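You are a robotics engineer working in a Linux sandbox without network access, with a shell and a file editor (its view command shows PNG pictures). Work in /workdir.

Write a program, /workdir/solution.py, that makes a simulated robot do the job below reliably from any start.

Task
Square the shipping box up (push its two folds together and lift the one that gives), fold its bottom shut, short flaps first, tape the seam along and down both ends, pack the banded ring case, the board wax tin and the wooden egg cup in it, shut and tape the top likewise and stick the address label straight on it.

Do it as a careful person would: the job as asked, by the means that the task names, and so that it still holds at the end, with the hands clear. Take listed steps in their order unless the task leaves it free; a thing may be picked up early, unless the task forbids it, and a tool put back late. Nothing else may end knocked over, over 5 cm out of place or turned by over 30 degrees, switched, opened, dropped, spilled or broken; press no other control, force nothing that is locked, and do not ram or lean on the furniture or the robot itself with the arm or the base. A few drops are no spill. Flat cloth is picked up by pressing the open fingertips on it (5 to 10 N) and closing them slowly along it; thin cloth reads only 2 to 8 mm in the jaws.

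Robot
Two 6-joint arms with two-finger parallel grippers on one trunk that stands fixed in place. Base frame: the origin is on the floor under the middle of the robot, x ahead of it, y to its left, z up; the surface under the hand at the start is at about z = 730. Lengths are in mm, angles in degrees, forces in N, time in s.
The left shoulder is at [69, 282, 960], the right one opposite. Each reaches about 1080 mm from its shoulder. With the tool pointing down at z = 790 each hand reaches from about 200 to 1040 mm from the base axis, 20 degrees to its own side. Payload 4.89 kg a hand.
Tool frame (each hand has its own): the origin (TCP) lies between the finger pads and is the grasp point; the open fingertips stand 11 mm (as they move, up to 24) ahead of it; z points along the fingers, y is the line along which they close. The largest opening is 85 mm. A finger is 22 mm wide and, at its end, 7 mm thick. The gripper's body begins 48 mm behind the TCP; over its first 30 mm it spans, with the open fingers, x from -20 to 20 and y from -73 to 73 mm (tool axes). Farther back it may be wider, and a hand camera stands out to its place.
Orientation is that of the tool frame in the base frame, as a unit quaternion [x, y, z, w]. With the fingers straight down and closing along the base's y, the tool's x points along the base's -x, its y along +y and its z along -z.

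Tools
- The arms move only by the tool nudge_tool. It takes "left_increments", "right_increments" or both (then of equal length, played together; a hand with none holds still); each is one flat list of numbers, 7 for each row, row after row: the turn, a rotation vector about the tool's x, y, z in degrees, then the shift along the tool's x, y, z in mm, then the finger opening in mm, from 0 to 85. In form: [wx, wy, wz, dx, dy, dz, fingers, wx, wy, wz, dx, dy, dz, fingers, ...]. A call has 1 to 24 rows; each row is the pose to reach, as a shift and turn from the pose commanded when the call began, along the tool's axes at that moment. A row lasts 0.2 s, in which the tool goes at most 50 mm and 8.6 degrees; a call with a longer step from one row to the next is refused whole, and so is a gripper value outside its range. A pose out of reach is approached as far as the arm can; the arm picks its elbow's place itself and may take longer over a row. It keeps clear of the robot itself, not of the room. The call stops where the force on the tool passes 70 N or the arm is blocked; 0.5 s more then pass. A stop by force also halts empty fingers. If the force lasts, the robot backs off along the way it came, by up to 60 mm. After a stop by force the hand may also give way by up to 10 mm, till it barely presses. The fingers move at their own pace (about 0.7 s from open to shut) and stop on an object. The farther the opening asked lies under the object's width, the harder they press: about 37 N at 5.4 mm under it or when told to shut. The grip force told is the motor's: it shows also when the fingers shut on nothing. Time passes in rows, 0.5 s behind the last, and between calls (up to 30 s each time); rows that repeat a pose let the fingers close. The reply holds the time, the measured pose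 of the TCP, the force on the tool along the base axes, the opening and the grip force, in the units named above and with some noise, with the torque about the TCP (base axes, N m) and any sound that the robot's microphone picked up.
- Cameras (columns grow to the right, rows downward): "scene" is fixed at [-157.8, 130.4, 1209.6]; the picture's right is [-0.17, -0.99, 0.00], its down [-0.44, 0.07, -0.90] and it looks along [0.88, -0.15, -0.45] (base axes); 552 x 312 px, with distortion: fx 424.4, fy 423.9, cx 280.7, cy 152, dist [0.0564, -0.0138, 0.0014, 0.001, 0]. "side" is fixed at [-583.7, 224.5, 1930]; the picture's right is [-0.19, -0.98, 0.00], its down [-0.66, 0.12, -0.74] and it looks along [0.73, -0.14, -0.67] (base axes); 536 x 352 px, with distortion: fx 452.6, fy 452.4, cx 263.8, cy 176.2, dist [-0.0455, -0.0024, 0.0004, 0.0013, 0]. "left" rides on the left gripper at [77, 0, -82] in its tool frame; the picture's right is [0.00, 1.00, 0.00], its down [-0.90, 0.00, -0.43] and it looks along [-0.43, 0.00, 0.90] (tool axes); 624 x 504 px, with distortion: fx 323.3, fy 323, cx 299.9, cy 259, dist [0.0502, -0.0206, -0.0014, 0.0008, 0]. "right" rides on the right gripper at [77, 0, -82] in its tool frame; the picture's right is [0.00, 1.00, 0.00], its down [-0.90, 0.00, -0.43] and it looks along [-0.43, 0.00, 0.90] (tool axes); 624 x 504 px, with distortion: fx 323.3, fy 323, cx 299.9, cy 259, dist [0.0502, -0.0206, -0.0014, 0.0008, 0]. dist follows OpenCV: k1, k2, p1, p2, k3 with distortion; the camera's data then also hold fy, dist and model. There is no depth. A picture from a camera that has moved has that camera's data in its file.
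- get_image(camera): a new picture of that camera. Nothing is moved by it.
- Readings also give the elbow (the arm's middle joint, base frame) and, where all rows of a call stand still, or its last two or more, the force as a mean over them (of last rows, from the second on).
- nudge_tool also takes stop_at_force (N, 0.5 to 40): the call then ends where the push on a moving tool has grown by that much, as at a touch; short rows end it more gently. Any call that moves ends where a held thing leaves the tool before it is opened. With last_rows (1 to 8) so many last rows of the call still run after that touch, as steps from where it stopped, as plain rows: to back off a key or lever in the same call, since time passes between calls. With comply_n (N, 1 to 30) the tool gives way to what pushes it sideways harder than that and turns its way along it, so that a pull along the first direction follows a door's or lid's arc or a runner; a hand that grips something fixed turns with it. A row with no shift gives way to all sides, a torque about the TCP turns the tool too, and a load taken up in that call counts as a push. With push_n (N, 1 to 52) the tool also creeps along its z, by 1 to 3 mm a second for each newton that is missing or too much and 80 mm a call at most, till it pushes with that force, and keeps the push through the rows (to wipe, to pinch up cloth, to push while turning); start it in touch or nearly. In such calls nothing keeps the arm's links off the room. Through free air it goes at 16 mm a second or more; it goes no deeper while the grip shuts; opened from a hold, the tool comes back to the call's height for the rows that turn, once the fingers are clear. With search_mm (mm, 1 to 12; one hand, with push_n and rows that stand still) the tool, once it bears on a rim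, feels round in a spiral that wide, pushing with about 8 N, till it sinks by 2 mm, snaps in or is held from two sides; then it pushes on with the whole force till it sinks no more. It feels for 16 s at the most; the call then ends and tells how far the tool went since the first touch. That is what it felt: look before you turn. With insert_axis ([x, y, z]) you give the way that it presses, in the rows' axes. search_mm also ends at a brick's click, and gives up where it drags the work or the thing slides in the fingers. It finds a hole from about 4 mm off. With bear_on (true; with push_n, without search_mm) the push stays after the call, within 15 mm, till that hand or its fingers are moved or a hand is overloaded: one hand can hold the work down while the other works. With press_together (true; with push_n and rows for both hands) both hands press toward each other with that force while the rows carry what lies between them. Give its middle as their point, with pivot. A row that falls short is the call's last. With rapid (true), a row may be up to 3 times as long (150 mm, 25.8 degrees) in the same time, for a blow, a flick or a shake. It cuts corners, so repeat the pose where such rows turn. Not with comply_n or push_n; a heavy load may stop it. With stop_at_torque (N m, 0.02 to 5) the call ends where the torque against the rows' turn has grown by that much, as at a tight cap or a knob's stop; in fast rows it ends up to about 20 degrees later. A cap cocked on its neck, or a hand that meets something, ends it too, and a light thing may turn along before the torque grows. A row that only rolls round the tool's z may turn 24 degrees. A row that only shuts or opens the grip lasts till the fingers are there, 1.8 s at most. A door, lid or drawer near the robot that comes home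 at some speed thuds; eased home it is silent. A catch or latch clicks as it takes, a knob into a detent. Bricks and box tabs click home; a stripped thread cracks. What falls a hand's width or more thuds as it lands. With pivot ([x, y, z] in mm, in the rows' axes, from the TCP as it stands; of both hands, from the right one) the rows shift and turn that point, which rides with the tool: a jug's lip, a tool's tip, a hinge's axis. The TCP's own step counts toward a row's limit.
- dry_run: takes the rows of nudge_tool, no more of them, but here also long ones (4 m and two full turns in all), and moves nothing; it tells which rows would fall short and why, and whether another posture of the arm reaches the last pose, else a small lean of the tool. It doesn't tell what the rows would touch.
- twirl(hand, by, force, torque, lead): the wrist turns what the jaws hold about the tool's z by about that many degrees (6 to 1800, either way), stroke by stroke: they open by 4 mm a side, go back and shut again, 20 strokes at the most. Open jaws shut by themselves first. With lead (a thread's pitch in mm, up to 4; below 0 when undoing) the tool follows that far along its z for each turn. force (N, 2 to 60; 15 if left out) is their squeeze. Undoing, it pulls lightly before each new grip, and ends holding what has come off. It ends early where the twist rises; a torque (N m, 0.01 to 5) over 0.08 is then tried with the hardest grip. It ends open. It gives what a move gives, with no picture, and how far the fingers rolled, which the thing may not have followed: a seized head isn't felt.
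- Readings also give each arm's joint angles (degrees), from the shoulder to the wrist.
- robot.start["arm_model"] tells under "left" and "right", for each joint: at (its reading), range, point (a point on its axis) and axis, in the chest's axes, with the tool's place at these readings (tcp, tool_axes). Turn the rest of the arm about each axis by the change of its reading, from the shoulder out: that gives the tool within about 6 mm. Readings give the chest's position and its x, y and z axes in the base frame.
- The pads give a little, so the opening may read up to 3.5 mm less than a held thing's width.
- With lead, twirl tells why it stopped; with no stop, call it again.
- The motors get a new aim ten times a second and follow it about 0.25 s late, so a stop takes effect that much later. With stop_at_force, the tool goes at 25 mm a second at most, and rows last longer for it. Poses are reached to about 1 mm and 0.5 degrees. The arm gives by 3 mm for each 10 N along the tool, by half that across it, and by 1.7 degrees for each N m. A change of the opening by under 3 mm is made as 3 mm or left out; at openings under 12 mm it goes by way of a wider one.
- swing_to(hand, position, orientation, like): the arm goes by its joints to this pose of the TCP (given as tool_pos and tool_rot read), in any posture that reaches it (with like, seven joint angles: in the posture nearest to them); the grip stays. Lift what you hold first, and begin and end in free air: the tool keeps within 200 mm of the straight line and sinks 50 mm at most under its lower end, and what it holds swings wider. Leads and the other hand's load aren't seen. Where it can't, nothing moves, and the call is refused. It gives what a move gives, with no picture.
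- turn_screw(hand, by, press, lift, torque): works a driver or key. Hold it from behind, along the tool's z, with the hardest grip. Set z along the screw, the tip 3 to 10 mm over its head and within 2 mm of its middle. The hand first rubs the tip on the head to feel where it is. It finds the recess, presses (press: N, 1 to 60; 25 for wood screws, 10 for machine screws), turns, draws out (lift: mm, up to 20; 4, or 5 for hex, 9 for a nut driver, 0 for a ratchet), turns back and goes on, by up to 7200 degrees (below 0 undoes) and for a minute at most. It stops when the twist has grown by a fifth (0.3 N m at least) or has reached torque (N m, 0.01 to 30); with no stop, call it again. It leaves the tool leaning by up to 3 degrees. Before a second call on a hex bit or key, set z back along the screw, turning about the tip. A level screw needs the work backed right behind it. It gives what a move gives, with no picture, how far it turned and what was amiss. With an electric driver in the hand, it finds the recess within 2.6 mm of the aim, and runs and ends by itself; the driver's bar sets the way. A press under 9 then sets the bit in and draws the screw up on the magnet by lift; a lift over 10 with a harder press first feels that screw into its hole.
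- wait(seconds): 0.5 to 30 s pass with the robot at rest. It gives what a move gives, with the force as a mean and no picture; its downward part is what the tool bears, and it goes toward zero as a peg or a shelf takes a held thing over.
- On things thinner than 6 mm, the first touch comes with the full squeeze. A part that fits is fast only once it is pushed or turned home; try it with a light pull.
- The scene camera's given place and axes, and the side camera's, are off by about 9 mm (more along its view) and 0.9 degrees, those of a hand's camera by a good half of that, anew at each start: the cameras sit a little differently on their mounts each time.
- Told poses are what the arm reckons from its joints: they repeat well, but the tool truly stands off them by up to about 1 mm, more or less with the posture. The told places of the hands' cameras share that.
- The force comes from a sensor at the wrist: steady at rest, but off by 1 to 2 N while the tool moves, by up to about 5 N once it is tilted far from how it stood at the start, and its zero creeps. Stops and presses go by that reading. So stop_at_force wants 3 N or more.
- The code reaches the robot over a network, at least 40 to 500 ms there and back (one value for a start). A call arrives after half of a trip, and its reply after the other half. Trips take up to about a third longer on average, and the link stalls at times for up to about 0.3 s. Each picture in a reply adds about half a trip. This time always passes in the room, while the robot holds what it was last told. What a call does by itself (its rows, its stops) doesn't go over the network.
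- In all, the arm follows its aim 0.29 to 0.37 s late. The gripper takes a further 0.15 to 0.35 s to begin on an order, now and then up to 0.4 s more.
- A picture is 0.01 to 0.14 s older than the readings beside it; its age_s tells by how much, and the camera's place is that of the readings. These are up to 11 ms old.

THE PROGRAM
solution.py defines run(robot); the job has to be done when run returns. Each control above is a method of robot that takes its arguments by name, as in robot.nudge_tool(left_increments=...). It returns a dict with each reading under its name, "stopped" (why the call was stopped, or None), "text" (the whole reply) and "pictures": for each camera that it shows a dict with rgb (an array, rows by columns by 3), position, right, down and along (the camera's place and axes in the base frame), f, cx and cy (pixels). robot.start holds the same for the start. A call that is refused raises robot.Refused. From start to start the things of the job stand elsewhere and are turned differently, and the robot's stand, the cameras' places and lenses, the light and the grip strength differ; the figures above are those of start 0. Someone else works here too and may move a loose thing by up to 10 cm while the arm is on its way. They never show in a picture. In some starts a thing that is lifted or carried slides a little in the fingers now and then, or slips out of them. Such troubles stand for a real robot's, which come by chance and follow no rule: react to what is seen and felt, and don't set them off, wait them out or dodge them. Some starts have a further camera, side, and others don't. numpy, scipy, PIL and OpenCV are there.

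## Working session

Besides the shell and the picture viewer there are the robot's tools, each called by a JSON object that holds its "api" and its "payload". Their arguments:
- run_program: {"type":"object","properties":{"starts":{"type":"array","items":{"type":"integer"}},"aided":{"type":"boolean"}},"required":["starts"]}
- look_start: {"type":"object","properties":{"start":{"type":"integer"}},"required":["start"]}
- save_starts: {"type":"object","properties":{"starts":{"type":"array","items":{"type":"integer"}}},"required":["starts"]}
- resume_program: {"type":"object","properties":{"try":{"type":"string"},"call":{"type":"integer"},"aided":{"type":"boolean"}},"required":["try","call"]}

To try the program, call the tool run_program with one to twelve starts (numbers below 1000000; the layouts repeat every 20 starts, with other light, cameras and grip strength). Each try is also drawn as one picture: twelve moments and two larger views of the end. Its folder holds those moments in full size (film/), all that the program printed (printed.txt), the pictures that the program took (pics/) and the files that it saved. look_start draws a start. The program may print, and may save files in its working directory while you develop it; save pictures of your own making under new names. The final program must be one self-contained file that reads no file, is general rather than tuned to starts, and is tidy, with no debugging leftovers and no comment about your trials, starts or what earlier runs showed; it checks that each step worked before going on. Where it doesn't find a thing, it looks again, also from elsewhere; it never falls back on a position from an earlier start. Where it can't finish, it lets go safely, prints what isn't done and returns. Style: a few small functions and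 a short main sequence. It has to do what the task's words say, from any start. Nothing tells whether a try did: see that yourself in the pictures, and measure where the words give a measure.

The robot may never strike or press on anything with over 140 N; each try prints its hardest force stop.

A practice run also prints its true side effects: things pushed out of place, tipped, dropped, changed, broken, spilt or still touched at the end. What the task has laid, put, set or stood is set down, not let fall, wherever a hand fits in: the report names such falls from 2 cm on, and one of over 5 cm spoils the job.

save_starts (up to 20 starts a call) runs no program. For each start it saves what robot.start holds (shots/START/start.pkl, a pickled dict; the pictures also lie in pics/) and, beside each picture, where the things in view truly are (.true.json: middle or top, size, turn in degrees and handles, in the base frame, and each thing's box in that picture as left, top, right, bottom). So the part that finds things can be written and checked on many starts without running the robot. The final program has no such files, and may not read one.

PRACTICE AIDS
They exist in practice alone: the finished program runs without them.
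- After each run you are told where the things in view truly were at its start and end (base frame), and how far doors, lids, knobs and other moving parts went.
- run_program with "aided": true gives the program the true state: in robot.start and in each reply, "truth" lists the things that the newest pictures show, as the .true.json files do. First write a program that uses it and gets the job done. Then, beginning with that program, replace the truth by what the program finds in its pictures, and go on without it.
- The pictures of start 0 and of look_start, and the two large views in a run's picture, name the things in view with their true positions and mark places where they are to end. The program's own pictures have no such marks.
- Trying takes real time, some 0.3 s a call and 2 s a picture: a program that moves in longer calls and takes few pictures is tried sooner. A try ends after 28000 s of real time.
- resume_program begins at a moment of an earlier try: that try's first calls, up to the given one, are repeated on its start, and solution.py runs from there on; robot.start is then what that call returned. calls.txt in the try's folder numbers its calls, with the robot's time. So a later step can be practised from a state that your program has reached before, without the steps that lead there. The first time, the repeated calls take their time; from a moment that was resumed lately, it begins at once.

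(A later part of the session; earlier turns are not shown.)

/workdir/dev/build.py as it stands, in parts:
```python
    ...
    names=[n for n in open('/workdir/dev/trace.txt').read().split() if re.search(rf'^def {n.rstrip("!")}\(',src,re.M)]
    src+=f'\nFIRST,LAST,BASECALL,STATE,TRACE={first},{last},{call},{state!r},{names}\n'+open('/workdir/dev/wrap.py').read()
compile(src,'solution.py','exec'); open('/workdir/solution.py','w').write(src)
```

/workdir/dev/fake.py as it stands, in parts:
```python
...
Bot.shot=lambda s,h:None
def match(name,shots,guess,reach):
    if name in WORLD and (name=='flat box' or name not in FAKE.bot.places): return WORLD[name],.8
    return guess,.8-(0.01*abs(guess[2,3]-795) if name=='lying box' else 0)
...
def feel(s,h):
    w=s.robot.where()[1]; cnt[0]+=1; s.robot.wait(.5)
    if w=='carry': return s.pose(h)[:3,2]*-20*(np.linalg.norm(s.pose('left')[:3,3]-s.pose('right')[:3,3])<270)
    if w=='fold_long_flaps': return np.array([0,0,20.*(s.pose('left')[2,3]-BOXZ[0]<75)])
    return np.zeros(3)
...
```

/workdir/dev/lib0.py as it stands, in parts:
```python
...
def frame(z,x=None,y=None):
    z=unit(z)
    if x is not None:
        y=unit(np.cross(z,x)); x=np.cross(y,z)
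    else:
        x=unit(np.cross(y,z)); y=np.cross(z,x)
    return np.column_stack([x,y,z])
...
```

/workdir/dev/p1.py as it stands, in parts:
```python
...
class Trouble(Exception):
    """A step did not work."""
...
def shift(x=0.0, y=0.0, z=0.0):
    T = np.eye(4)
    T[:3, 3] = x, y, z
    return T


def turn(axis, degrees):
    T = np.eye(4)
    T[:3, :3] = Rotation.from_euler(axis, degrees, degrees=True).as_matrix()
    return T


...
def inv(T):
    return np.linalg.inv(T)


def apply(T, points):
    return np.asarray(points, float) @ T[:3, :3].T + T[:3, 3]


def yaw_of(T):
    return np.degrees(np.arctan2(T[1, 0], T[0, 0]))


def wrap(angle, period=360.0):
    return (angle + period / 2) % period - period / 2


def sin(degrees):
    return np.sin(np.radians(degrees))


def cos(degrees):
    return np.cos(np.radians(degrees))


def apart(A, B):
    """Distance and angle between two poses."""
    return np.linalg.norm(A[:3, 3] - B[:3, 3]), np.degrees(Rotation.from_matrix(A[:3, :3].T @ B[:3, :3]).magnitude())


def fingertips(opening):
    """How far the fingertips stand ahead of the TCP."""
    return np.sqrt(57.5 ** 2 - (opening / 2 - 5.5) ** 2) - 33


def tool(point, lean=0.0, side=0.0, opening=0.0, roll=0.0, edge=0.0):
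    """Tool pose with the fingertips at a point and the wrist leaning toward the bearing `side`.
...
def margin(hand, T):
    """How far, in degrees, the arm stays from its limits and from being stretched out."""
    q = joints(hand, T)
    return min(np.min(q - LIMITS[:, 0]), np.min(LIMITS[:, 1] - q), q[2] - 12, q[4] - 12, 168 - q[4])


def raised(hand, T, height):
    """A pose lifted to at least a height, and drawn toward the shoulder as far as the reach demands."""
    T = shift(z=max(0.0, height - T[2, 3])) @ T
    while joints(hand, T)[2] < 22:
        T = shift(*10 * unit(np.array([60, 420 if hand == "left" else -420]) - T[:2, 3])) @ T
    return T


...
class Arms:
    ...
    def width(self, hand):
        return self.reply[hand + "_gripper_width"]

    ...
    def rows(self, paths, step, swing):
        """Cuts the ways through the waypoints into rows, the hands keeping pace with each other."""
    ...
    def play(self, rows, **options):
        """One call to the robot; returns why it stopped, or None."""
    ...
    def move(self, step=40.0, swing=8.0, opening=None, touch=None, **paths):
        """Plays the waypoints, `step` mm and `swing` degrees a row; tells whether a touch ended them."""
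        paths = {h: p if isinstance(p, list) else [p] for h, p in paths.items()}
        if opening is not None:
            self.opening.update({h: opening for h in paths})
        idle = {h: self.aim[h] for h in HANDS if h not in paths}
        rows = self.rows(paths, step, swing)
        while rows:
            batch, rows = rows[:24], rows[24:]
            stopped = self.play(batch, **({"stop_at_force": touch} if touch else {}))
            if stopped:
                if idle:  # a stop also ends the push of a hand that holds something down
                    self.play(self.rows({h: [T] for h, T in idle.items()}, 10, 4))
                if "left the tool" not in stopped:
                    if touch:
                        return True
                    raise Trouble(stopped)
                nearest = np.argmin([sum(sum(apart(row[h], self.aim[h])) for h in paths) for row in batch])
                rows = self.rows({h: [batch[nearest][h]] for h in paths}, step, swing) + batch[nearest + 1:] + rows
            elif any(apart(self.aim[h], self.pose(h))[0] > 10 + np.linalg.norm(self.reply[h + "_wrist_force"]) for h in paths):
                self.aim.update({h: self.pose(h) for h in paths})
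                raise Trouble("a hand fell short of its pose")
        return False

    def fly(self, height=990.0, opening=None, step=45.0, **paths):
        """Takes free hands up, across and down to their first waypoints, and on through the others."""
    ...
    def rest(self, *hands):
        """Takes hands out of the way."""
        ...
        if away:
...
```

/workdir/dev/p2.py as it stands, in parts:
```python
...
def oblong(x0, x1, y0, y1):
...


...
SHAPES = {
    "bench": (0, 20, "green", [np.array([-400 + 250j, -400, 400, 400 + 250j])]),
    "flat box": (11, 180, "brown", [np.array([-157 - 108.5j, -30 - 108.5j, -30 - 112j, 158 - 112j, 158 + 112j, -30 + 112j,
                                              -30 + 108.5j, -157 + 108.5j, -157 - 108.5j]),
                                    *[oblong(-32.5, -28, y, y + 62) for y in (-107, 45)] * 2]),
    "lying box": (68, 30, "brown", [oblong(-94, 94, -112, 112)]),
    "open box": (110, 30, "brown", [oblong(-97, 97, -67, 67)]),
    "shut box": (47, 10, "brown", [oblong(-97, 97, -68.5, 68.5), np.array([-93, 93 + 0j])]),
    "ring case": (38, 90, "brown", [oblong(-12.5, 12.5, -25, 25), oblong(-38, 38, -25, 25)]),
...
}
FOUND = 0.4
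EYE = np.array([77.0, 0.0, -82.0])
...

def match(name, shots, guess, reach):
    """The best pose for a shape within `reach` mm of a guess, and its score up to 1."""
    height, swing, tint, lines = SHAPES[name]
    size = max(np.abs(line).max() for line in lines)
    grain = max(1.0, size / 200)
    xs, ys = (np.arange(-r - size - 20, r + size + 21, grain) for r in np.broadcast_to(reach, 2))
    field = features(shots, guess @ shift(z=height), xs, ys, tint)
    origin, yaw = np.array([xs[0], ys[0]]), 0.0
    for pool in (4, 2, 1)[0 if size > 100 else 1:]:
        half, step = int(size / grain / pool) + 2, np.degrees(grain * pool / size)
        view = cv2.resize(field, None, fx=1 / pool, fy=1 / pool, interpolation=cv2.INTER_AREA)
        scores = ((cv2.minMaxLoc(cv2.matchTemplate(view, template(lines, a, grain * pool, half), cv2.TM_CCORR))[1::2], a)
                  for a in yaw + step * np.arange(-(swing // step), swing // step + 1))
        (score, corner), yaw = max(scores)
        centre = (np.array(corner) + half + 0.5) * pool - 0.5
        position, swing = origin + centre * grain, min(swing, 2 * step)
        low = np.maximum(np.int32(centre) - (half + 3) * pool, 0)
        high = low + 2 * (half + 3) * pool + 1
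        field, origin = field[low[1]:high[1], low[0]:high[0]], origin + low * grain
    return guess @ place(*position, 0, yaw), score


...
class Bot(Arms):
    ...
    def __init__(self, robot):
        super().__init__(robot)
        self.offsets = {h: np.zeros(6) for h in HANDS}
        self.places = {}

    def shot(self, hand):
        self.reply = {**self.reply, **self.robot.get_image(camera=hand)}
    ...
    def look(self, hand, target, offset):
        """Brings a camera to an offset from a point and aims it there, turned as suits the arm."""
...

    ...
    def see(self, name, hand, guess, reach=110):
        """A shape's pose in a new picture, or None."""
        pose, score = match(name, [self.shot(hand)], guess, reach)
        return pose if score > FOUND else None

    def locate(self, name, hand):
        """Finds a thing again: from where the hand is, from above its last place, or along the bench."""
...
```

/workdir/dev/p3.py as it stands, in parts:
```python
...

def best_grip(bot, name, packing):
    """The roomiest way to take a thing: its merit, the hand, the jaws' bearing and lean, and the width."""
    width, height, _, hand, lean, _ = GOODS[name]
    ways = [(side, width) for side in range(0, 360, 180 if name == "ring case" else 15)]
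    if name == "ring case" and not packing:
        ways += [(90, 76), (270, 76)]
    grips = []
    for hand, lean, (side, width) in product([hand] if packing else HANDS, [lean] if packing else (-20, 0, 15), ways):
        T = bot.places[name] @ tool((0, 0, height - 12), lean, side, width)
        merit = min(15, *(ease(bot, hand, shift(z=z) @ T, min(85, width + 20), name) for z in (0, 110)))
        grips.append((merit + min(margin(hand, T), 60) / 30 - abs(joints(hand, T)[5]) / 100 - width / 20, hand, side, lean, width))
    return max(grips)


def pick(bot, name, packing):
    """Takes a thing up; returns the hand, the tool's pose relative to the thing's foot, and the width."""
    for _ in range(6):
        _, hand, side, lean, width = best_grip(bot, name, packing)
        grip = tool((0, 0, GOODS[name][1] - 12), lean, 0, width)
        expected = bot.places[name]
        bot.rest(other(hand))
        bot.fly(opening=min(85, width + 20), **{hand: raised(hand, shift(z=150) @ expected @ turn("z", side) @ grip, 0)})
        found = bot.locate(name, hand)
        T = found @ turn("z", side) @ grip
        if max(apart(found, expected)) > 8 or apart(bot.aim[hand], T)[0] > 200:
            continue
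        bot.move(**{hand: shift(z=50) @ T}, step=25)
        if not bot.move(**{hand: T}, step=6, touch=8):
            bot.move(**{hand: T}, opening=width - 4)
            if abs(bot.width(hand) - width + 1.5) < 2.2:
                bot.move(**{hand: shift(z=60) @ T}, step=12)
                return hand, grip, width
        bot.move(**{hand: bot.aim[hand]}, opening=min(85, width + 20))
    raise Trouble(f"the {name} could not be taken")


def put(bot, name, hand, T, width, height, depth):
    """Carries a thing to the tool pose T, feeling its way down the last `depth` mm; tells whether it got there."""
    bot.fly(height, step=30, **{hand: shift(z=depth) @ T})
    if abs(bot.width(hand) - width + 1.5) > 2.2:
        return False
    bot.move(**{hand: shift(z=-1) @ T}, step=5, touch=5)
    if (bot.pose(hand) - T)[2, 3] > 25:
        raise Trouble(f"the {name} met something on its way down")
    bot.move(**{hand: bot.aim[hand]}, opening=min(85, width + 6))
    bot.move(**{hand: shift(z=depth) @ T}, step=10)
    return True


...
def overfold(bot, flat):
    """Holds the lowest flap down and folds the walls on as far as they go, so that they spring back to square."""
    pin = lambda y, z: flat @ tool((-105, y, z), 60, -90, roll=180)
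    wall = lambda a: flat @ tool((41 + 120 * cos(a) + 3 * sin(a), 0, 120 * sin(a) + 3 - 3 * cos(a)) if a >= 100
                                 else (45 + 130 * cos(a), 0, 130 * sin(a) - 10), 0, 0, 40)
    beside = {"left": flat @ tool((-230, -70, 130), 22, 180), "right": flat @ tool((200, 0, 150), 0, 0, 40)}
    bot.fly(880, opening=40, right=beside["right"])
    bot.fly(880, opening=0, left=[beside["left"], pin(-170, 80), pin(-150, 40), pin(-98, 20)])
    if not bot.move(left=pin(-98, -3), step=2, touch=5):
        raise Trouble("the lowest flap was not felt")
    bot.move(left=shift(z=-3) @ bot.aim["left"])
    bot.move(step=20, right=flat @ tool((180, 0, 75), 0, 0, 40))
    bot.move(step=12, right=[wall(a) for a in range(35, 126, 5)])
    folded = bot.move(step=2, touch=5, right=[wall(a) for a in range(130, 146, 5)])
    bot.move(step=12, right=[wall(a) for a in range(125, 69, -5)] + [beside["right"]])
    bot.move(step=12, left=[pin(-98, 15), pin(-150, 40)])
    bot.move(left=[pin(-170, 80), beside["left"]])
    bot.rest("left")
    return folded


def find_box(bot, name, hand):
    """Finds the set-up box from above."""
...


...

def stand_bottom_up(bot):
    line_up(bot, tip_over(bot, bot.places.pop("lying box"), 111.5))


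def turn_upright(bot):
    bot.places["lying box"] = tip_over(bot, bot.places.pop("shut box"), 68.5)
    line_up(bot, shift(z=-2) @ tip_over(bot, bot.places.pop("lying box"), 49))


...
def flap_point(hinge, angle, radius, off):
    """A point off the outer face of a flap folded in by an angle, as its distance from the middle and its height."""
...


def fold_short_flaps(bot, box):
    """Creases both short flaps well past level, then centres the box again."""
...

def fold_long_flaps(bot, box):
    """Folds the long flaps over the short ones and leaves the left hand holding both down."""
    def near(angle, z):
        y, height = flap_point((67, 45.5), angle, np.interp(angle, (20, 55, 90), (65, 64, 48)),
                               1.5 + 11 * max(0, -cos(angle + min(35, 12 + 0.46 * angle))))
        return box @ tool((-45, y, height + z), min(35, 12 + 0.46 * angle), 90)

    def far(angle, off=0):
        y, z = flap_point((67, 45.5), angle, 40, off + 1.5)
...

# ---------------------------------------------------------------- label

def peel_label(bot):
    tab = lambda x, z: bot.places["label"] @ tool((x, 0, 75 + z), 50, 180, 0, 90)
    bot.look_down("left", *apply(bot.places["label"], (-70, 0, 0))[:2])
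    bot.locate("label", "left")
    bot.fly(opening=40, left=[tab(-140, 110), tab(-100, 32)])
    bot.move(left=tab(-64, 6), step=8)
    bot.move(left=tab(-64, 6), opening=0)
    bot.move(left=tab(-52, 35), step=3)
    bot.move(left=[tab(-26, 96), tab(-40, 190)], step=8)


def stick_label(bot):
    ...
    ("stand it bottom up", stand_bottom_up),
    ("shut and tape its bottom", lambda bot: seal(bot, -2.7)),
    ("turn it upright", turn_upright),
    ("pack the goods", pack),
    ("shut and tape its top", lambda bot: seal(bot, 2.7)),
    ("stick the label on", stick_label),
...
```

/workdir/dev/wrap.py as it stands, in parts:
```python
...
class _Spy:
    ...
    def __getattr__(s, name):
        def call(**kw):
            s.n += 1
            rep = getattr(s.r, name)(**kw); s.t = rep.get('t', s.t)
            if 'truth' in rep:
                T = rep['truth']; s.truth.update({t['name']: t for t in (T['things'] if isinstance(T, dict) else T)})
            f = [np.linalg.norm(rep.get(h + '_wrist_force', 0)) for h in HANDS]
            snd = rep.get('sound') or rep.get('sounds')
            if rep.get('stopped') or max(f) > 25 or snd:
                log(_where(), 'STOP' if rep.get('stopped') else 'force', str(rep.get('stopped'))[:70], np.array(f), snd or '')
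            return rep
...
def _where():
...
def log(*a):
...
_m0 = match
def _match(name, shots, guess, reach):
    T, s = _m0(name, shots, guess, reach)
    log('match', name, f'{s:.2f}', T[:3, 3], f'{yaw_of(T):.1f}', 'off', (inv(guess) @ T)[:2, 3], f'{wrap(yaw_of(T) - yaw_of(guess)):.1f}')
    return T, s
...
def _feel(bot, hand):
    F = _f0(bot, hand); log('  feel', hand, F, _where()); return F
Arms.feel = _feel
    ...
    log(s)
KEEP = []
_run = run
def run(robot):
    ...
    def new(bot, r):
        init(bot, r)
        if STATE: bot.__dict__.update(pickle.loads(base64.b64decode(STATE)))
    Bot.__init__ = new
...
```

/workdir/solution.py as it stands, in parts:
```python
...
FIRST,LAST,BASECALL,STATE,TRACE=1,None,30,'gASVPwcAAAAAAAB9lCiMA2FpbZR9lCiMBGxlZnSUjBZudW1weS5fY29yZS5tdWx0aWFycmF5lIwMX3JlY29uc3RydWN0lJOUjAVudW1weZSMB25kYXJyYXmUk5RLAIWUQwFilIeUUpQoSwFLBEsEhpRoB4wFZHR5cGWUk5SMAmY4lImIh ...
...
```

```bash
cd /workdir && python - <<'E'
p=open('dev/p1.py').read()
p=p.replace('''                if idle:  # a stop also ends the push of a hand that holds something down
                    self.play(self.rows({h: [T] for h, T in idle.items()}, 10, 4))
''','''                for h, T in idle.items():  # a stop also eases the push of a hand that holds something down
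                    give = 0.3 * T[:3, 2] @ self.reply[h + "_wrist_force"]
                    if apart(T, self.aim[h])[0] > 1.5:
                        self.play(self.rows({h: [T @ shift(z=give)]}, 10, 4))
                        self.aim[h] = T
''')
open('dev/p1.py','w').write(p)

p=open('dev/p2.py').read()
p=p.replace('''[oblong(-97, 97, -68.5, 68.5), np.array([-93, 93 + 0j])]),''','''[oblong(-97, 97, -68.5, 68.5)]),''').replace('FOUND = 0.4','FOUND = 0.35')
p=p.replace('''def match(name, shots, guess, reach):
    """The best pose for a shape within `reach` mm of a guess, and its score up to 1."""
    height, swing, tint, lines = SHAPES[name]
''','''def match(name, shots, guess, reach, skew=0.0):
    """The best pose for a shape within `reach` mm of a guess, and its score up to 1."""
    height, swing, tint, lines = SHAPES[name]
    lines = [line - sin(skew) * line.imag for line in lines]
''')
p=p.replace('''        self.places = {}
''','''        self.places = {}
        self.skew = 0.0  # how far the box's end walls stand off square, seen from above
''')
p=p.replace('''match(name, [self.shot(hand)], guess, reach)
''','''match(name, [self.shot(hand)], guess, reach, self.skew if "box" in name else 0.0)
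''')
open('dev/p2.py','w').write(p)

p=open('dev/p3.py').read()
p=p.replace("130 * sin(a) - 10), 0, 0, 40)","130 * sin(a) - 10), 0, 0, 70)").replace('''"right": flat @ tool((200, 0, 150), 0, 0, 40)}
    bot.fly(880, opening=40,''','''"right": flat @ tool((200, 0, 150), 0, 0, 70)}
    bot.fly(880, opening=70,''').replace("tool((180, 0, 75), 0, 0, 40)","tool((180, 0, 75), 0, 0, 70)")
p=p.replace('''def stand_bottom_up(bot):
''','''def stand_bottom_up(bot):
    bot.skew = -2.6
''').replace('''def turn_upright(bot):
''','''def turn_upright(bot):
    bot.skew = -bot.skew
''')
# pick: check the hold after the lift
p=p.replace('''            if abs(bot.width(hand) - width + 1.5) < 2.2:
                bot.move(**{hand: shift(z=60) @ T}, step=12)
                return hand, grip, width
''','''            if holds(bot, hand, width):
                bot.move(**{hand: shift(z=60) @ T}, step=12)
            if holds(bot, hand, width):
                return hand, grip, width
''').replace('''    if abs(bot.width(hand) - width + 1.5) > 2.2:
        return False''','''    if not holds(bot, hand, width):
        return False''').replace('''def best_grip(''','''def holds(bot, hand, width):
    """Whether the jaws are kept apart by a thing of about that width."""
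    return bot.opening[hand] + 0.8 < bot.width(hand) and -4 < bot.width(hand) - width < 2


def best_grip(''')
old=p[p.index('def fold_long_flaps'):p.index('# ---------------------------------------------------------------- label')]
new='''def far_flap(box, angle, off=0):
    """The left hand's pose on the far long flap; once that is level, the hand lies on the near one as well."""
    y, z = flap_point((67, 45.5), angle, 40, off + 1.5)
    return box @ tool((45, 25 - y, z), 15, 0, 50, edge=11)


def hold_shut(bot, box, first):
    """Folds the far long flap on from a first angle, and holds both long flaps down."""
    bot.fly(box[2, 3] + 200, opening=50, left=shift(z=70) @ far_flap(box, first, 15))
    bot.move(left=far_flap(box, first, 15), step=15)
    free = bot.feel("left")
    bot.move(left=[far_flap(box, a) for a in range(first, 91, 5)] + [shift(z=-11) @ far_flap(box, 90)], step=6)
    if not 10 < (bot.feel("left") - free)[2] < 40:
        raise Trouble("the long flaps were not felt to lie flat")


def fold_long_flaps(bot, box):
    """Folds the long flaps over the short ones and leaves the left hand holding both down."""
    def near(angle, z):
        y, height = flap_point((67, 45.5), angle, np.interp(angle, (20, 55, 90), (65, 64, 48)),
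                               1.5 + 11 * max(0, -cos(angle + min(35, 12 + 0.46 * angle))))
        return box @ tool((-45, y, height + z), min(35, 12 + 0.46 * angle), 90)

    over_short = lambda z: box @ tool((0, -32, z), 5, -90, 85)
    bot.opening["left"] = 85
    bot.fly(box[2, 3] + 165, left=over_short(170), right=near(0, 40))
    bot.move(opening=0, right=near(0, 10))
    if not bot.move(right=near(0, -10), step=2, touch=4):
        raise Trouble("the edge of the long flap was not felt")
    bot.move(right=shift(z=-3) @ bot.aim["right"])
    bot.move(left=over_short(80), step=20)
    bot.move(left=over_short(18), step=8)
    bot.move(right=[near(a, np.interp(a, (0, 30, 65, 90), (-4, -2.5, -2.5, -5))) for a in range(0, 91, 5)], step=6)
    bot.move(left=over_short(150), step=15)
    hold_shut(bot, box, 0)
    bot.move(right=[shift(z=15) @ bot.aim["right"], box @ shift(-60, 100, 100) @ inv(box) @ bot.aim["right"]], step=15)


# ---------------------------------------------------------------- tape

GUN_WIDTH = 25
GUN_GRIP = tool((-50, -19.5, 30), 50, 180, roll=180) @ shift(z=fingertips(0))
# The tool's pose relative to the roller's middle, with the gun upright and travelling along x.
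ROLLER_GRIP = np.array([[0, -1, 0, 0], [0, 0, 1, 0], [-1, 0, 0, 0], [0, 0, 0, 1.0]]) @ shift(-141.5, 50.5, -27) @ GUN_GRIP


def take_gun(bot):
    """Takes the gun by the top of its handle; if that is too far, first draws it nearer by the handle's end."""
    for _ in range(8):
        expected = bot.places["tape gun"]
        bot.fly(880, opening=50, right=raised("right", shift(z=130) @ expected @ GUN_GRIP, 0))
        gun = bot.locate("tape gun", "right")
        back = next((b for b in (0, 30, 50, 70) if margin("right", gun @ shift(-b) @ GUN_GRIP) > 2), 90)
        T = gun @ shift(-back) @ GUN_GRIP
        if max(apart(gun, expected)) > 8 or apart(bot.aim["right"], T)[0] > 220:
            continue
        bot.move(right=raised("right", shift(z=45) @ T, 0), step=25)
        if not bot.move(right=T, step=6, touch=10):
            bot.move(right=T, opening=0)
            if back:
                bot.places["tape gun"] = shift(-0.7 * back) @ gun
                bot.move(right=shift(-0.7 * back) @ T, step=6)
            elif holds(bot, "right", GUN_WIDTH):
                bot.move(right=raised("right", shift(z=100) @ T, 0), step=15)
                if holds(bot, "right", GUN_WIDTH):
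                    return
        bot.move(right=bot.aim["right"], opening=50)
    raise Trouble("the tape gun could not be taken")


def gun_sits_well(bot):
    """Whether the gun lies in the jaws as it was taken."""
    expected = bot.pose("right") @ inv(GUN_GRIP)
    seen = bot.see("tape gun", "right", expected, 30)
    return holds(bot, "right", GUN_WIDTH) and seen is not None and apart(seen, expected)[0] < 12


def return_gun(bot):
    if holds(bot, "right", GUN_WIDTH):
        T = bot.places["tape gun"] @ GUN_GRIP
        bot.fly(step=25, right=[raised("right", shift(z=z) @ T, 0) for z in (120, 40)])
        bot.move(right=T, step=4, touch=8)
        bot.move(right=bot.aim["right"], opening=50)
        bot.move(right=raised("right", shift(z=80) @ T, 0), step=20)


class Roller:
    """Guides the gun's roller round the box; a place is (x, z, lean of the gun, lean of the face's normal)."""

    def __init__(self, bot, box):
        self.bot, self.box, self.grip, self.out, self.zero = bot, box, ROLLER_GRIP, 0.0, np.zeros(3)

    def pose(self, x, z, lean, normal, force=0.0):
        """The tool pose that presses with a force, allowing for the give of the arm and the grip."""
        push = force * np.array([sin(normal - 7), cos(normal - 7)])
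        along, across = np.array([sin(lean - 9), cos(lean - 9)]), np.array([cos(lean - 9), -sin(lean - 9)])
        dx, dz = self.out * np.array([sin(normal), cos(normal)]) - 0.4 * (push @ along) * along - 1.6 * (push @ across) * across
        return self.box @ shift(x, 0, z) @ turn("z", self.bot.skew * abs(sin(normal))) @ shift(dx, -3, dz) @ turn("y", lean) @ self.grip

    def roll(self, force, *places, step=4.0):
        self.bot.move(right=[self.pose(*p, force) for p in places], step=step, swing=4)

    def land(self, force, x, z, lean, normal):
        """Comes down on a face until the force is felt; returns the tool's pose in the box's frame."""
        give = 0.4 + 1.2 * sin(normal - lean + 9) ** 2
        for wanted in [3.0] + [force] * 6:
            self.roll(wanted, (x, z, lean, normal), step=3)
            excess = (self.bot.feel("right") - self.zero) @ self.box[:3, :3] @ (sin(normal), 0, cos(normal)) - wanted
            self.out += give * np.clip(excess, -6, 6)
            if wanted == force and abs(excess) < 1.2:
                return inv(self.box) @ self.bot.pose("right")
        raise Trouble("the roller did not find the box")


def fetch_gun(bot, roller):
    """Brings the gun before the box's first end; if it has slipped on the way, takes it anew."""
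    for _ in range(4):
        take_gun(bot)
        bot.fly(step=25, right=[roller.pose(-170, 90, -20, -90), roller.pose(-140, -12, -25, -90)])
        if gun_sits_well(bot):
            roller.zero = bot.feel("right")
            return
        return_gun(bot)
    raise Trouble("the tape gun keeps slipping")


def lay_tape(bot, box):
    """Rolls one strip up the first end, along the seam and down the other end, and cuts it off."""
    roller = Roller(bot, box)
    aside = lambda z: box @ tool((0, -56, z), 40, -90, 85, edge=11)
    fetch_gun(bot, roller)
    at_wall = roller.land(7, -110.5, -12, -25, -90)
    roller.roll(7, (-110.5, 42, -25, -90), *[(-97.5 + 13 * sin(a), 45 + 14 * cos(a), 5 + a / 3, a) for a in range(-90, -9, 10)])
    roller.out = 0.0
    on_top = roller.land(10, -94, 59, 8, 0)
    roller.roll(10, (-70, 59, 8, 0))
    bot.move(left=shift(z=10) @ bot.aim["left"], step=4)
    bot.move(left=[shift(z=20) @ bot.aim["left"], aside(75)], opening=85, step=20)
    bot.move(left=aside(37), step=5)
    roller.roll(10, (20, 59, 8, 0), (94, 59, 30, 0), step=7)
    # The two touches tell how long the gun is in the hand and where the box stands along its length.
    roller.grip, roller.out = shift(z=(on_top @ inv(roller.grip))[2, 3] - 59) @ roller.grip, 0.0
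    roller.box = box @ shift((at_wall @ inv(roller.grip))[0, 3] + 110.5)
    roller.roll(4, *[(97.5 + 13 * sin(a), 45.5 + 13.5 * cos(a), 30 + 0.37 * a, a) for a in range(10, 91, 10)])
    roller.land(7, 110.5, 41, 63, 90)
    roller.roll(7, (110.5, -12, 63, 90))
    roller.roll(0, (135, -12, 63, 90), (225, -12, 55, 90), step=7)
    bot.move(left=[aside(60), aside(90)], step=10)
    bot.move(left=box @ tool((170, -130, 110), 35, -60, 85), step=20)
    bot.rest("left")
    return_gun(bot)


def taped(bot, box):
    """Whether tape shows all along the seam and well down both ends: it is more orange than the card beside it."""
    def contrast(shot, frame, xs):
        ys = np.arange(-60.0, 61, 2)
        colours = shot.colours(frame, xs, ys)[0]
        orange = colours[..., 0] - colours[..., 2]
        return orange[abs(ys) < 10].mean(0) - orange[abs(ys) > 42].mean(0)

    seam, legs = [], []
    for hand, end in (("right", -1), ("left", 1)):
        bot.look(hand, apply(box, (98 * end, 0, 15)), box[:3, :3] @ (170 * end, 60, 175))
        shot = bot.shot(hand)
        seam.append(contrast(shot, box @ shift(z=47), np.arange(-85.0, 86, 10)))
        legs.append(contrast(shot, box @ shift(98.5 * end) @ turn("y", -90), np.arange(8.0, 41, 8)))
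    bot.rest("left")
    return min(np.max(seam, 0).min(), np.min(legs)) > 0.15


def seal(bot):
    """Shuts the upper end of the box and tapes it."""
    box = bot.places.pop("open box") @ turn("z", 180)
    fold_short_flaps(bot, box)
    fold_long_flaps(bot, box)
    for _ in range(3):
        bot.look("right", box[:3, 3], box[:3, :3] @ (-170, 60, 300))
        box = bot.see("shut box", "right", box, 20)
        if box is None:
            raise Trouble("the flaps do not look shut")
        lay_tape(bot, box)
        if taped(bot, box):
            bot.places["shut box"] = box @ turn("z", 180)
            find_box(bot, "shut box", "right")
            return
        hold_shut(bot, box, 45)
    raise Trouble("the tape did not hold")


'''
p=p.replace(old,new).replace('lambda bot: seal(bot, -2.7)','seal').replace('lambda bot: seal(bot, 2.7)','seal')
p=p.replace('''    bot.move(left=[tab(-26, 96), tab(-40, 190)], step=8)
''','''    bot.move(left=[tab(-26, 96), tab(-40, 190)], step=8)
    bot.shot("left")
''')
open('dev/p3.py','w').write(p)
p=open('dev/wrap.py').read()
p=p.replace("def _match(name, shots, guess, reach):\n    T, s = _m0(name, shots, guess, reach)","def _match(name, shots, guess, reach, skew=0):\n    T, s = _m0(name, shots, guess, reach, skew)")
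p=p.replace("f'{wrap(yaw_of(T) - yaw_of(guess)):.1f}')","f'{yaw_of(inv(guess) @ T):.1f}')")
p=p.replace("max(f) > 25","max(f) > 33").replace("log('  feel', hand, F, _where())","log('  feel', hand, F, _where().split('<')[0])")
p=p.replace("KEEP = []","""_h0 = holds
def holds(bot, hand, width):
    r = _h0(bot, hand, width)
    if not r: log('  NOT HELD', hand, width, bot.width(hand), bot.opening[hand], _where())
    return r
KEEP = []""")
open('dev/wrap.py','w').write(p)
p=open('dev/fake.py').read()
p=p.replace("def match(name,shots,guess,reach):","holds=lambda *a:True\n_taped=taped\nclass FS:\n    def colours(s,F,xs,ys): return np.dstack([np.abs(ys)[:,None]+0*xs<20]+[0*xs+0*ys[:,None]]*2)*1.,None\nBot.shot=lambda s,h:FS()\ndef match(name,shots,guess,reach,skew=0):").replace("if w=='fold_long_flaps': return","if w=='hold_shut': return")
open('dev/fake.py','w').write(p)
E
echo "park pick put! inside! drag_flat turn_flat raise_fold! overfold! tip_over line_up fold_short_flaps take_gun gun_sits_well! return_gun taped! peel_label" > dev/trace.txt
grep -n "gripped" -B1 runs/03[6-9]*/printed.txt | head -8; OMP_NUM_THREADS=1 python dev/fake.py 7 15 | cut -c1-150; python dev/build.py from 049 6
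python - <<'E'
import re
s=open('/workdir/solution.py').read()
s=s.replace("        if STATE: bot.__dict__.update(pickle.loads(base64.b64decode(STATE)))","        if STATE: bot.__dict__.update(pickle.loads(base64.b64decode(STATE))); bot.skew=2.6")
open('/workdir/solution.py','w').write(s)
E
```

```text
runs/038_start7/printed.txt-15-23.3
runs/038_start7/printed.txt:16:gripped L[-3.2  0.6 19.8] R[ 0.1 -1.4  3. ]
The box is packed, taped and labelled.
7 t=965 calls=363 drag turn15
The box is packed, taped and labelled.
15 t=988 calls=374 ase:r13/76>[-340.  195.] drag turn-27
mapstar/square_up/overfold                        tabl        n=2 worst -8 @7  [7, 15]
turn_upright/tip_over/carry                       jumpr       n=1 worst -353 @15  [15]
turn_upright/tip_over/carry                       ikr         n=1 worst -5 @15 [-22.  25. 119. 130.  32. 180.] [15]
resume 049_start7 314
```

```bash
cd /workdir && wc -l dev/p1.py dev/p2.py dev/p3.py dev/wrap.py dev/build.py solution.py && cat dev/p1.py
```

```text
   238 dev/p1.py
   206 dev/p2.py
   663 dev/p3.py
    92 dev/wrap.py
    19 dev/build.py
  1201 solution.py
  2419 total
"""Sets up a shipping box, packs it, tapes it shut and labels it.

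Poses are 4 x 4 matrices in the base frame, in mm. A thing's frame lies on the bench under its middle,
except for the set-up box, whose frame is at the middle of its walls, with x along the seam.
"""
from itertools import combinations, product

import cv2
import numpy as np
from scipy.optimize import least_squares
from scipy.spatial.transform import Rotation

HANDS = ("left", "right")
TABLE = 730.0


class Trouble(Exception):
    """A step did not work."""


# ---------------------------------------------------------------- geometry

def unit(v):
    return np.asarray(v, float) / np.linalg.norm(v)


def shift(x=0.0, y=0.0, z=0.0):
    T = np.eye(4)
    T[:3, 3] = x, y, z
    return T


def turn(axis, degrees):
    T = np.eye(4)
    T[:3, :3] = Rotation.from_euler(axis, degrees, degrees=True).as_matrix()
    return T


def place(x, y, z, yaw=0.0):
    return shift(x, y, z) @ turn("z", yaw)


def inv(T):
    return np.linalg.inv(T)


def apply(T, points):
    return np.asarray(points, float) @ T[:3, :3].T + T[:3, 3]


def yaw_of(T):
    return np.degrees(np.arctan2(T[1, 0], T[0, 0]))


def wrap(angle, period=360.0):
    return (angle + period / 2) % period - period / 2


def sin(degrees):
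    return np.sin(np.radians(degrees))


def cos(degrees):
    return np.cos(np.radians(degrees))


def apart(A, B):
    """Distance and angle between two poses."""
    return np.linalg.norm(A[:3, 3] - B[:3, 3]), np.degrees(Rotation.from_matrix(A[:3, :3].T @ B[:3, :3]).magnitude())


def fingertips(opening):
    """How far the fingertips stand ahead of the TCP."""
    return np.sqrt(57.5 ** 2 - (opening / 2 - 5.5) ** 2) - 33


def tool(point, lean=0.0, side=0.0, opening=0.0, roll=0.0, edge=0.0):
    """Tool pose with the fingertips at a point and the wrist leaning toward the bearing `side`.

    With no roll the camera is on the side leant to; `edge` picks a point along the tool's x.
    """
    return (shift(*point) @ turn("z", side) @ turn("y", lean) @ turn("x", 180) @ turn("z", roll)
            @ shift(-edge, 0, -fingertips(opening)))


# ---------------------------------------------------------------- arms

MIRROR = np.diag([1.0, -1.0, 1.0, 1.0])
LIMITS = np.array([[-170, 170], [-95, 112], [2, 164], [-66, 273], [-170, 170], [-175, 175]])


def joints(hand, T):
    """Joint angles for a tool pose, in the arm's usual posture."""
    T = shift(-60, 420, -960) @ (MIRROR @ T @ MIRROR if hand == "left" else T)
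    wrist = T[:3, 3] - 242 * T[:3, 2]
    q1 = np.degrees(np.arctan2(wrist[1], wrist[0]) - np.arcsin(134 / np.hypot(*wrist[:2])))
    T = turn("z", -q1) @ T
    x, z = T[:3, 0], T[:3, 2]
    a = unit(np.cross([0, 1, 0], z))
    c = T[:3, 3] - 242 * z + 100 * a
    q3 = np.arccos(np.clip((c[0] ** 2 + c[2] ** 2 - 425 ** 2 - 392 ** 2) / (2 * 425 * 392), -1, 1))
    q2 = np.arctan2(c[0], c[2]) - np.arctan2(392 * np.sin(q3), 425 + 392 * np.cos(q3))
    q4 = (np.degrees(q2 + q3 + np.arctan2(-a[2], -a[0])) + 66) % 360 - 66
    return np.array([q1, *np.degrees([q2, q3]), q4, *np.degrees([np.arccos(z[1]), np.arctan2(x @ np.cross(z, a), x @ a)])])


def links(hand, q):
    """Poses of the three wrist joints and of the tool for joint angles."""
    first = shift(60, -420, 960) @ turn("z", q[0]) @ turn("y", q[1]) @ shift(z=425) @ turn("y", q[2]) @ shift(z=392)
    second = first @ shift(0, 134) @ turn("y", -q[3])
    third = second @ shift(100) @ turn("x", 90 - q[4]) @ turn("z", -q[5]) @ turn("y", 180)
    return [MIRROR @ T @ MIRROR if hand == "left" else T for T in (first, second, third, third @ shift(z=242))]


def between(hand, A, B, s):
    """A pose on the way from A to B; wide turns follow the joints, which keeps the arm within its range."""
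    T = shift(*((1 - s) * A[:3, 3] + s * B[:3, 3]))
    if apart(A, B)[1] > 40 and s < 1:
        J = links(hand, (1 - s) * joints(hand, A) + s * joints(hand, B))[-1]
        return shift(z=max(0.0, T[2, 3] - J[2, 3])) @ J
    T[:3, :3] = A[:3, :3] @ Rotation.from_rotvec(s * Rotation.from_matrix(A[:3, :3].T @ B[:3, :3]).as_rotvec()).as_matrix()
    return T


def margin(hand, T):
    """How far, in degrees, the arm stays from its limits and from being stretched out."""
    q = joints(hand, T)
    return min(np.min(q - LIMITS[:, 0]), np.min(LIMITS[:, 1] - q), q[2] - 12, q[4] - 12, 168 - q[4])


def raised(hand, T, height):
    """A pose lifted to at least a height, and drawn toward the shoulder as far as the reach demands."""
    T = shift(z=max(0.0, height - T[2, 3])) @ T
    while joints(hand, T)[2] < 22:
        T = shift(*10 * unit(np.array([60, 420 if hand == "left" else -420]) - T[:2, 3])) @ T
    return T


def ends(frame, *poses):
    """The same waypoints at both ends of a frame's x, each end for the hand on its side."""
    left = 0 if frame[1, 0] > 0 else 180
    return {h: [frame @ turn("z", a) @ T for T in poses] for h, a in zip(HANDS, (left, left + 180))}


REST = {"left": tool((430, 430, 1050), 0, 180, 85), "right": tool((430, -430, 1050), 0, 180, 85)}


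class Arms:
    """Moves the hands through waypoints, given by the hand's name as one pose or a list."""

    def __init__(self, robot):
        self.robot, self.reply = robot, robot.start
        self.aim = {h: self.pose(h) for h in HANDS}
        self.opening = {h: min(85.0, self.width(h)) for h in HANDS}

    def pose(self, hand):
        T = shift(*self.reply[hand + "_tool_pos"])
        T[:3, :3] = Rotation.from_quat(self.reply[hand + "_tool_rot"]).as_matrix()
        return T

    def width(self, hand):
        return self.reply[hand + "_gripper_width"]

    def feel(self, hand):
        """The force on a hand at rest."""
        self.reply = self.robot.wait(seconds=0.5)
        return np.array(self.reply.get(hand + "_mean force", self.reply[hand + "_wrist_force"]))

    def rows(self, paths, step, swing):
        """Cuts the ways through the waypoints into rows, the hands keeping pace with each other."""
        rows = [{h: self.aim[h] for h in paths}]
        for k in range(max(map(len, paths.values()))):
            start, goal, count = rows[-1], {h: p[min(k, len(p) - 1)] for h, p in paths.items()}, 1
            while True:
                leg = [start] + [{h: between(h, start[h], goal[h], (i + 1) / count) for h in paths} for i in range(count)]
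                excess = max(np.max(np.divide(apart(p[h], q[h]), (step, swing))) for p, q in zip(leg, leg[1:]) for h in paths)
                if excess <= 1.001:
                    break
                if count > 300:
                    raise Trouble("a pose is out of reach")
                count = max(count + 1, int(count * excess))
            rows += leg[1:]
        return rows[1:]

    def play(self, rows, **options):
        """One call to the robot; returns why it stopped, or None."""
        for h in rows[0]:
            steps = [inv(self.aim[h]) @ row[h] for row in rows]
            options[h + "_increments"] = [float(v) for D in steps for v in (
                *Rotation.from_matrix(D[:3, :3]).as_rotvec(degrees=True), *D[:3, 3], self.opening[h])]
        self.reply = self.robot.nudge_tool(**options)
        stopped = self.reply["stopped"]
        self.aim.update({h: self.pose(h) for h in HANDS} if stopped else rows[-1])
        return stopped

    def move(self, step=40.0, swing=8.0, opening=None, touch=None, **paths):
        """Plays the waypoints, `step` mm and `swing` degrees a row; tells whether a touch ended them."""
        paths = {h: p if isinstance(p, list) else [p] for h, p in paths.items()}
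        if opening is not None:
            self.opening.update({h: opening for h in paths})
        idle = {h: self.aim[h] for h in HANDS if h not in paths}
        rows = self.rows(paths, step, swing)
        while rows:
            batch, rows = rows[:24], rows[24:]
            stopped = self.play(batch, **({"stop_at_force": touch} if touch else {}))
            if stopped:
                for h, T in idle.items():  # a stop also eases the push of a hand that holds something down
                    give = 0.3 * T[:3, 2] @ self.reply[h + "_wrist_force"]
                    if apart(T, self.aim[h])[0] > 1.5:
                        self.play(self.rows({h: [T @ shift(z=give)]}, 10, 4))
                        self.aim[h] = T
                if "left the tool" not in stopped:
                    if touch:
                        return True
                    raise Trouble(stopped)
                nearest = np.argmin([sum(sum(apart(row[h], self.aim[h])) for h in paths) for row in batch])
                rows = self.rows({h: [batch[nearest][h]] for h in paths}, step, swing) + batch[nearest + 1:] + rows
            elif any(apart(self.aim[h], self.pose(h))[0] > 10 + np.linalg.norm(self.reply[h + "_wrist_force"]) for h in paths):
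                self.aim.update({h: self.pose(h) for h in paths})
                raise Trouble("a hand fell short of its pose")
        return False

    def fly(self, height=990.0, opening=None, step=45.0, **paths):
        """Takes free hands up, across and down to their first waypoints, and on through the others."""
        for h, p in paths.items():
            p = p if isinstance(p, list) else [p]
            self.aim[h] = self.pose(h)
            paths[h] = [raised(h, self.aim[h], height), raised(h, p[0], height), *p]
        self.move(step=step, **{h: p[0] for h, p in paths.items()})
        self.move(step=step, opening=opening, **{h: p[1:] for h, p in paths.items()})

    def rest(self, *hands):
        """Takes hands out of the way."""
        away = {h: REST[h] for h in hands if apart(self.pose(h), REST[h])[0] > 20}
        if away:
            self.fly(opening=85, **away)
```

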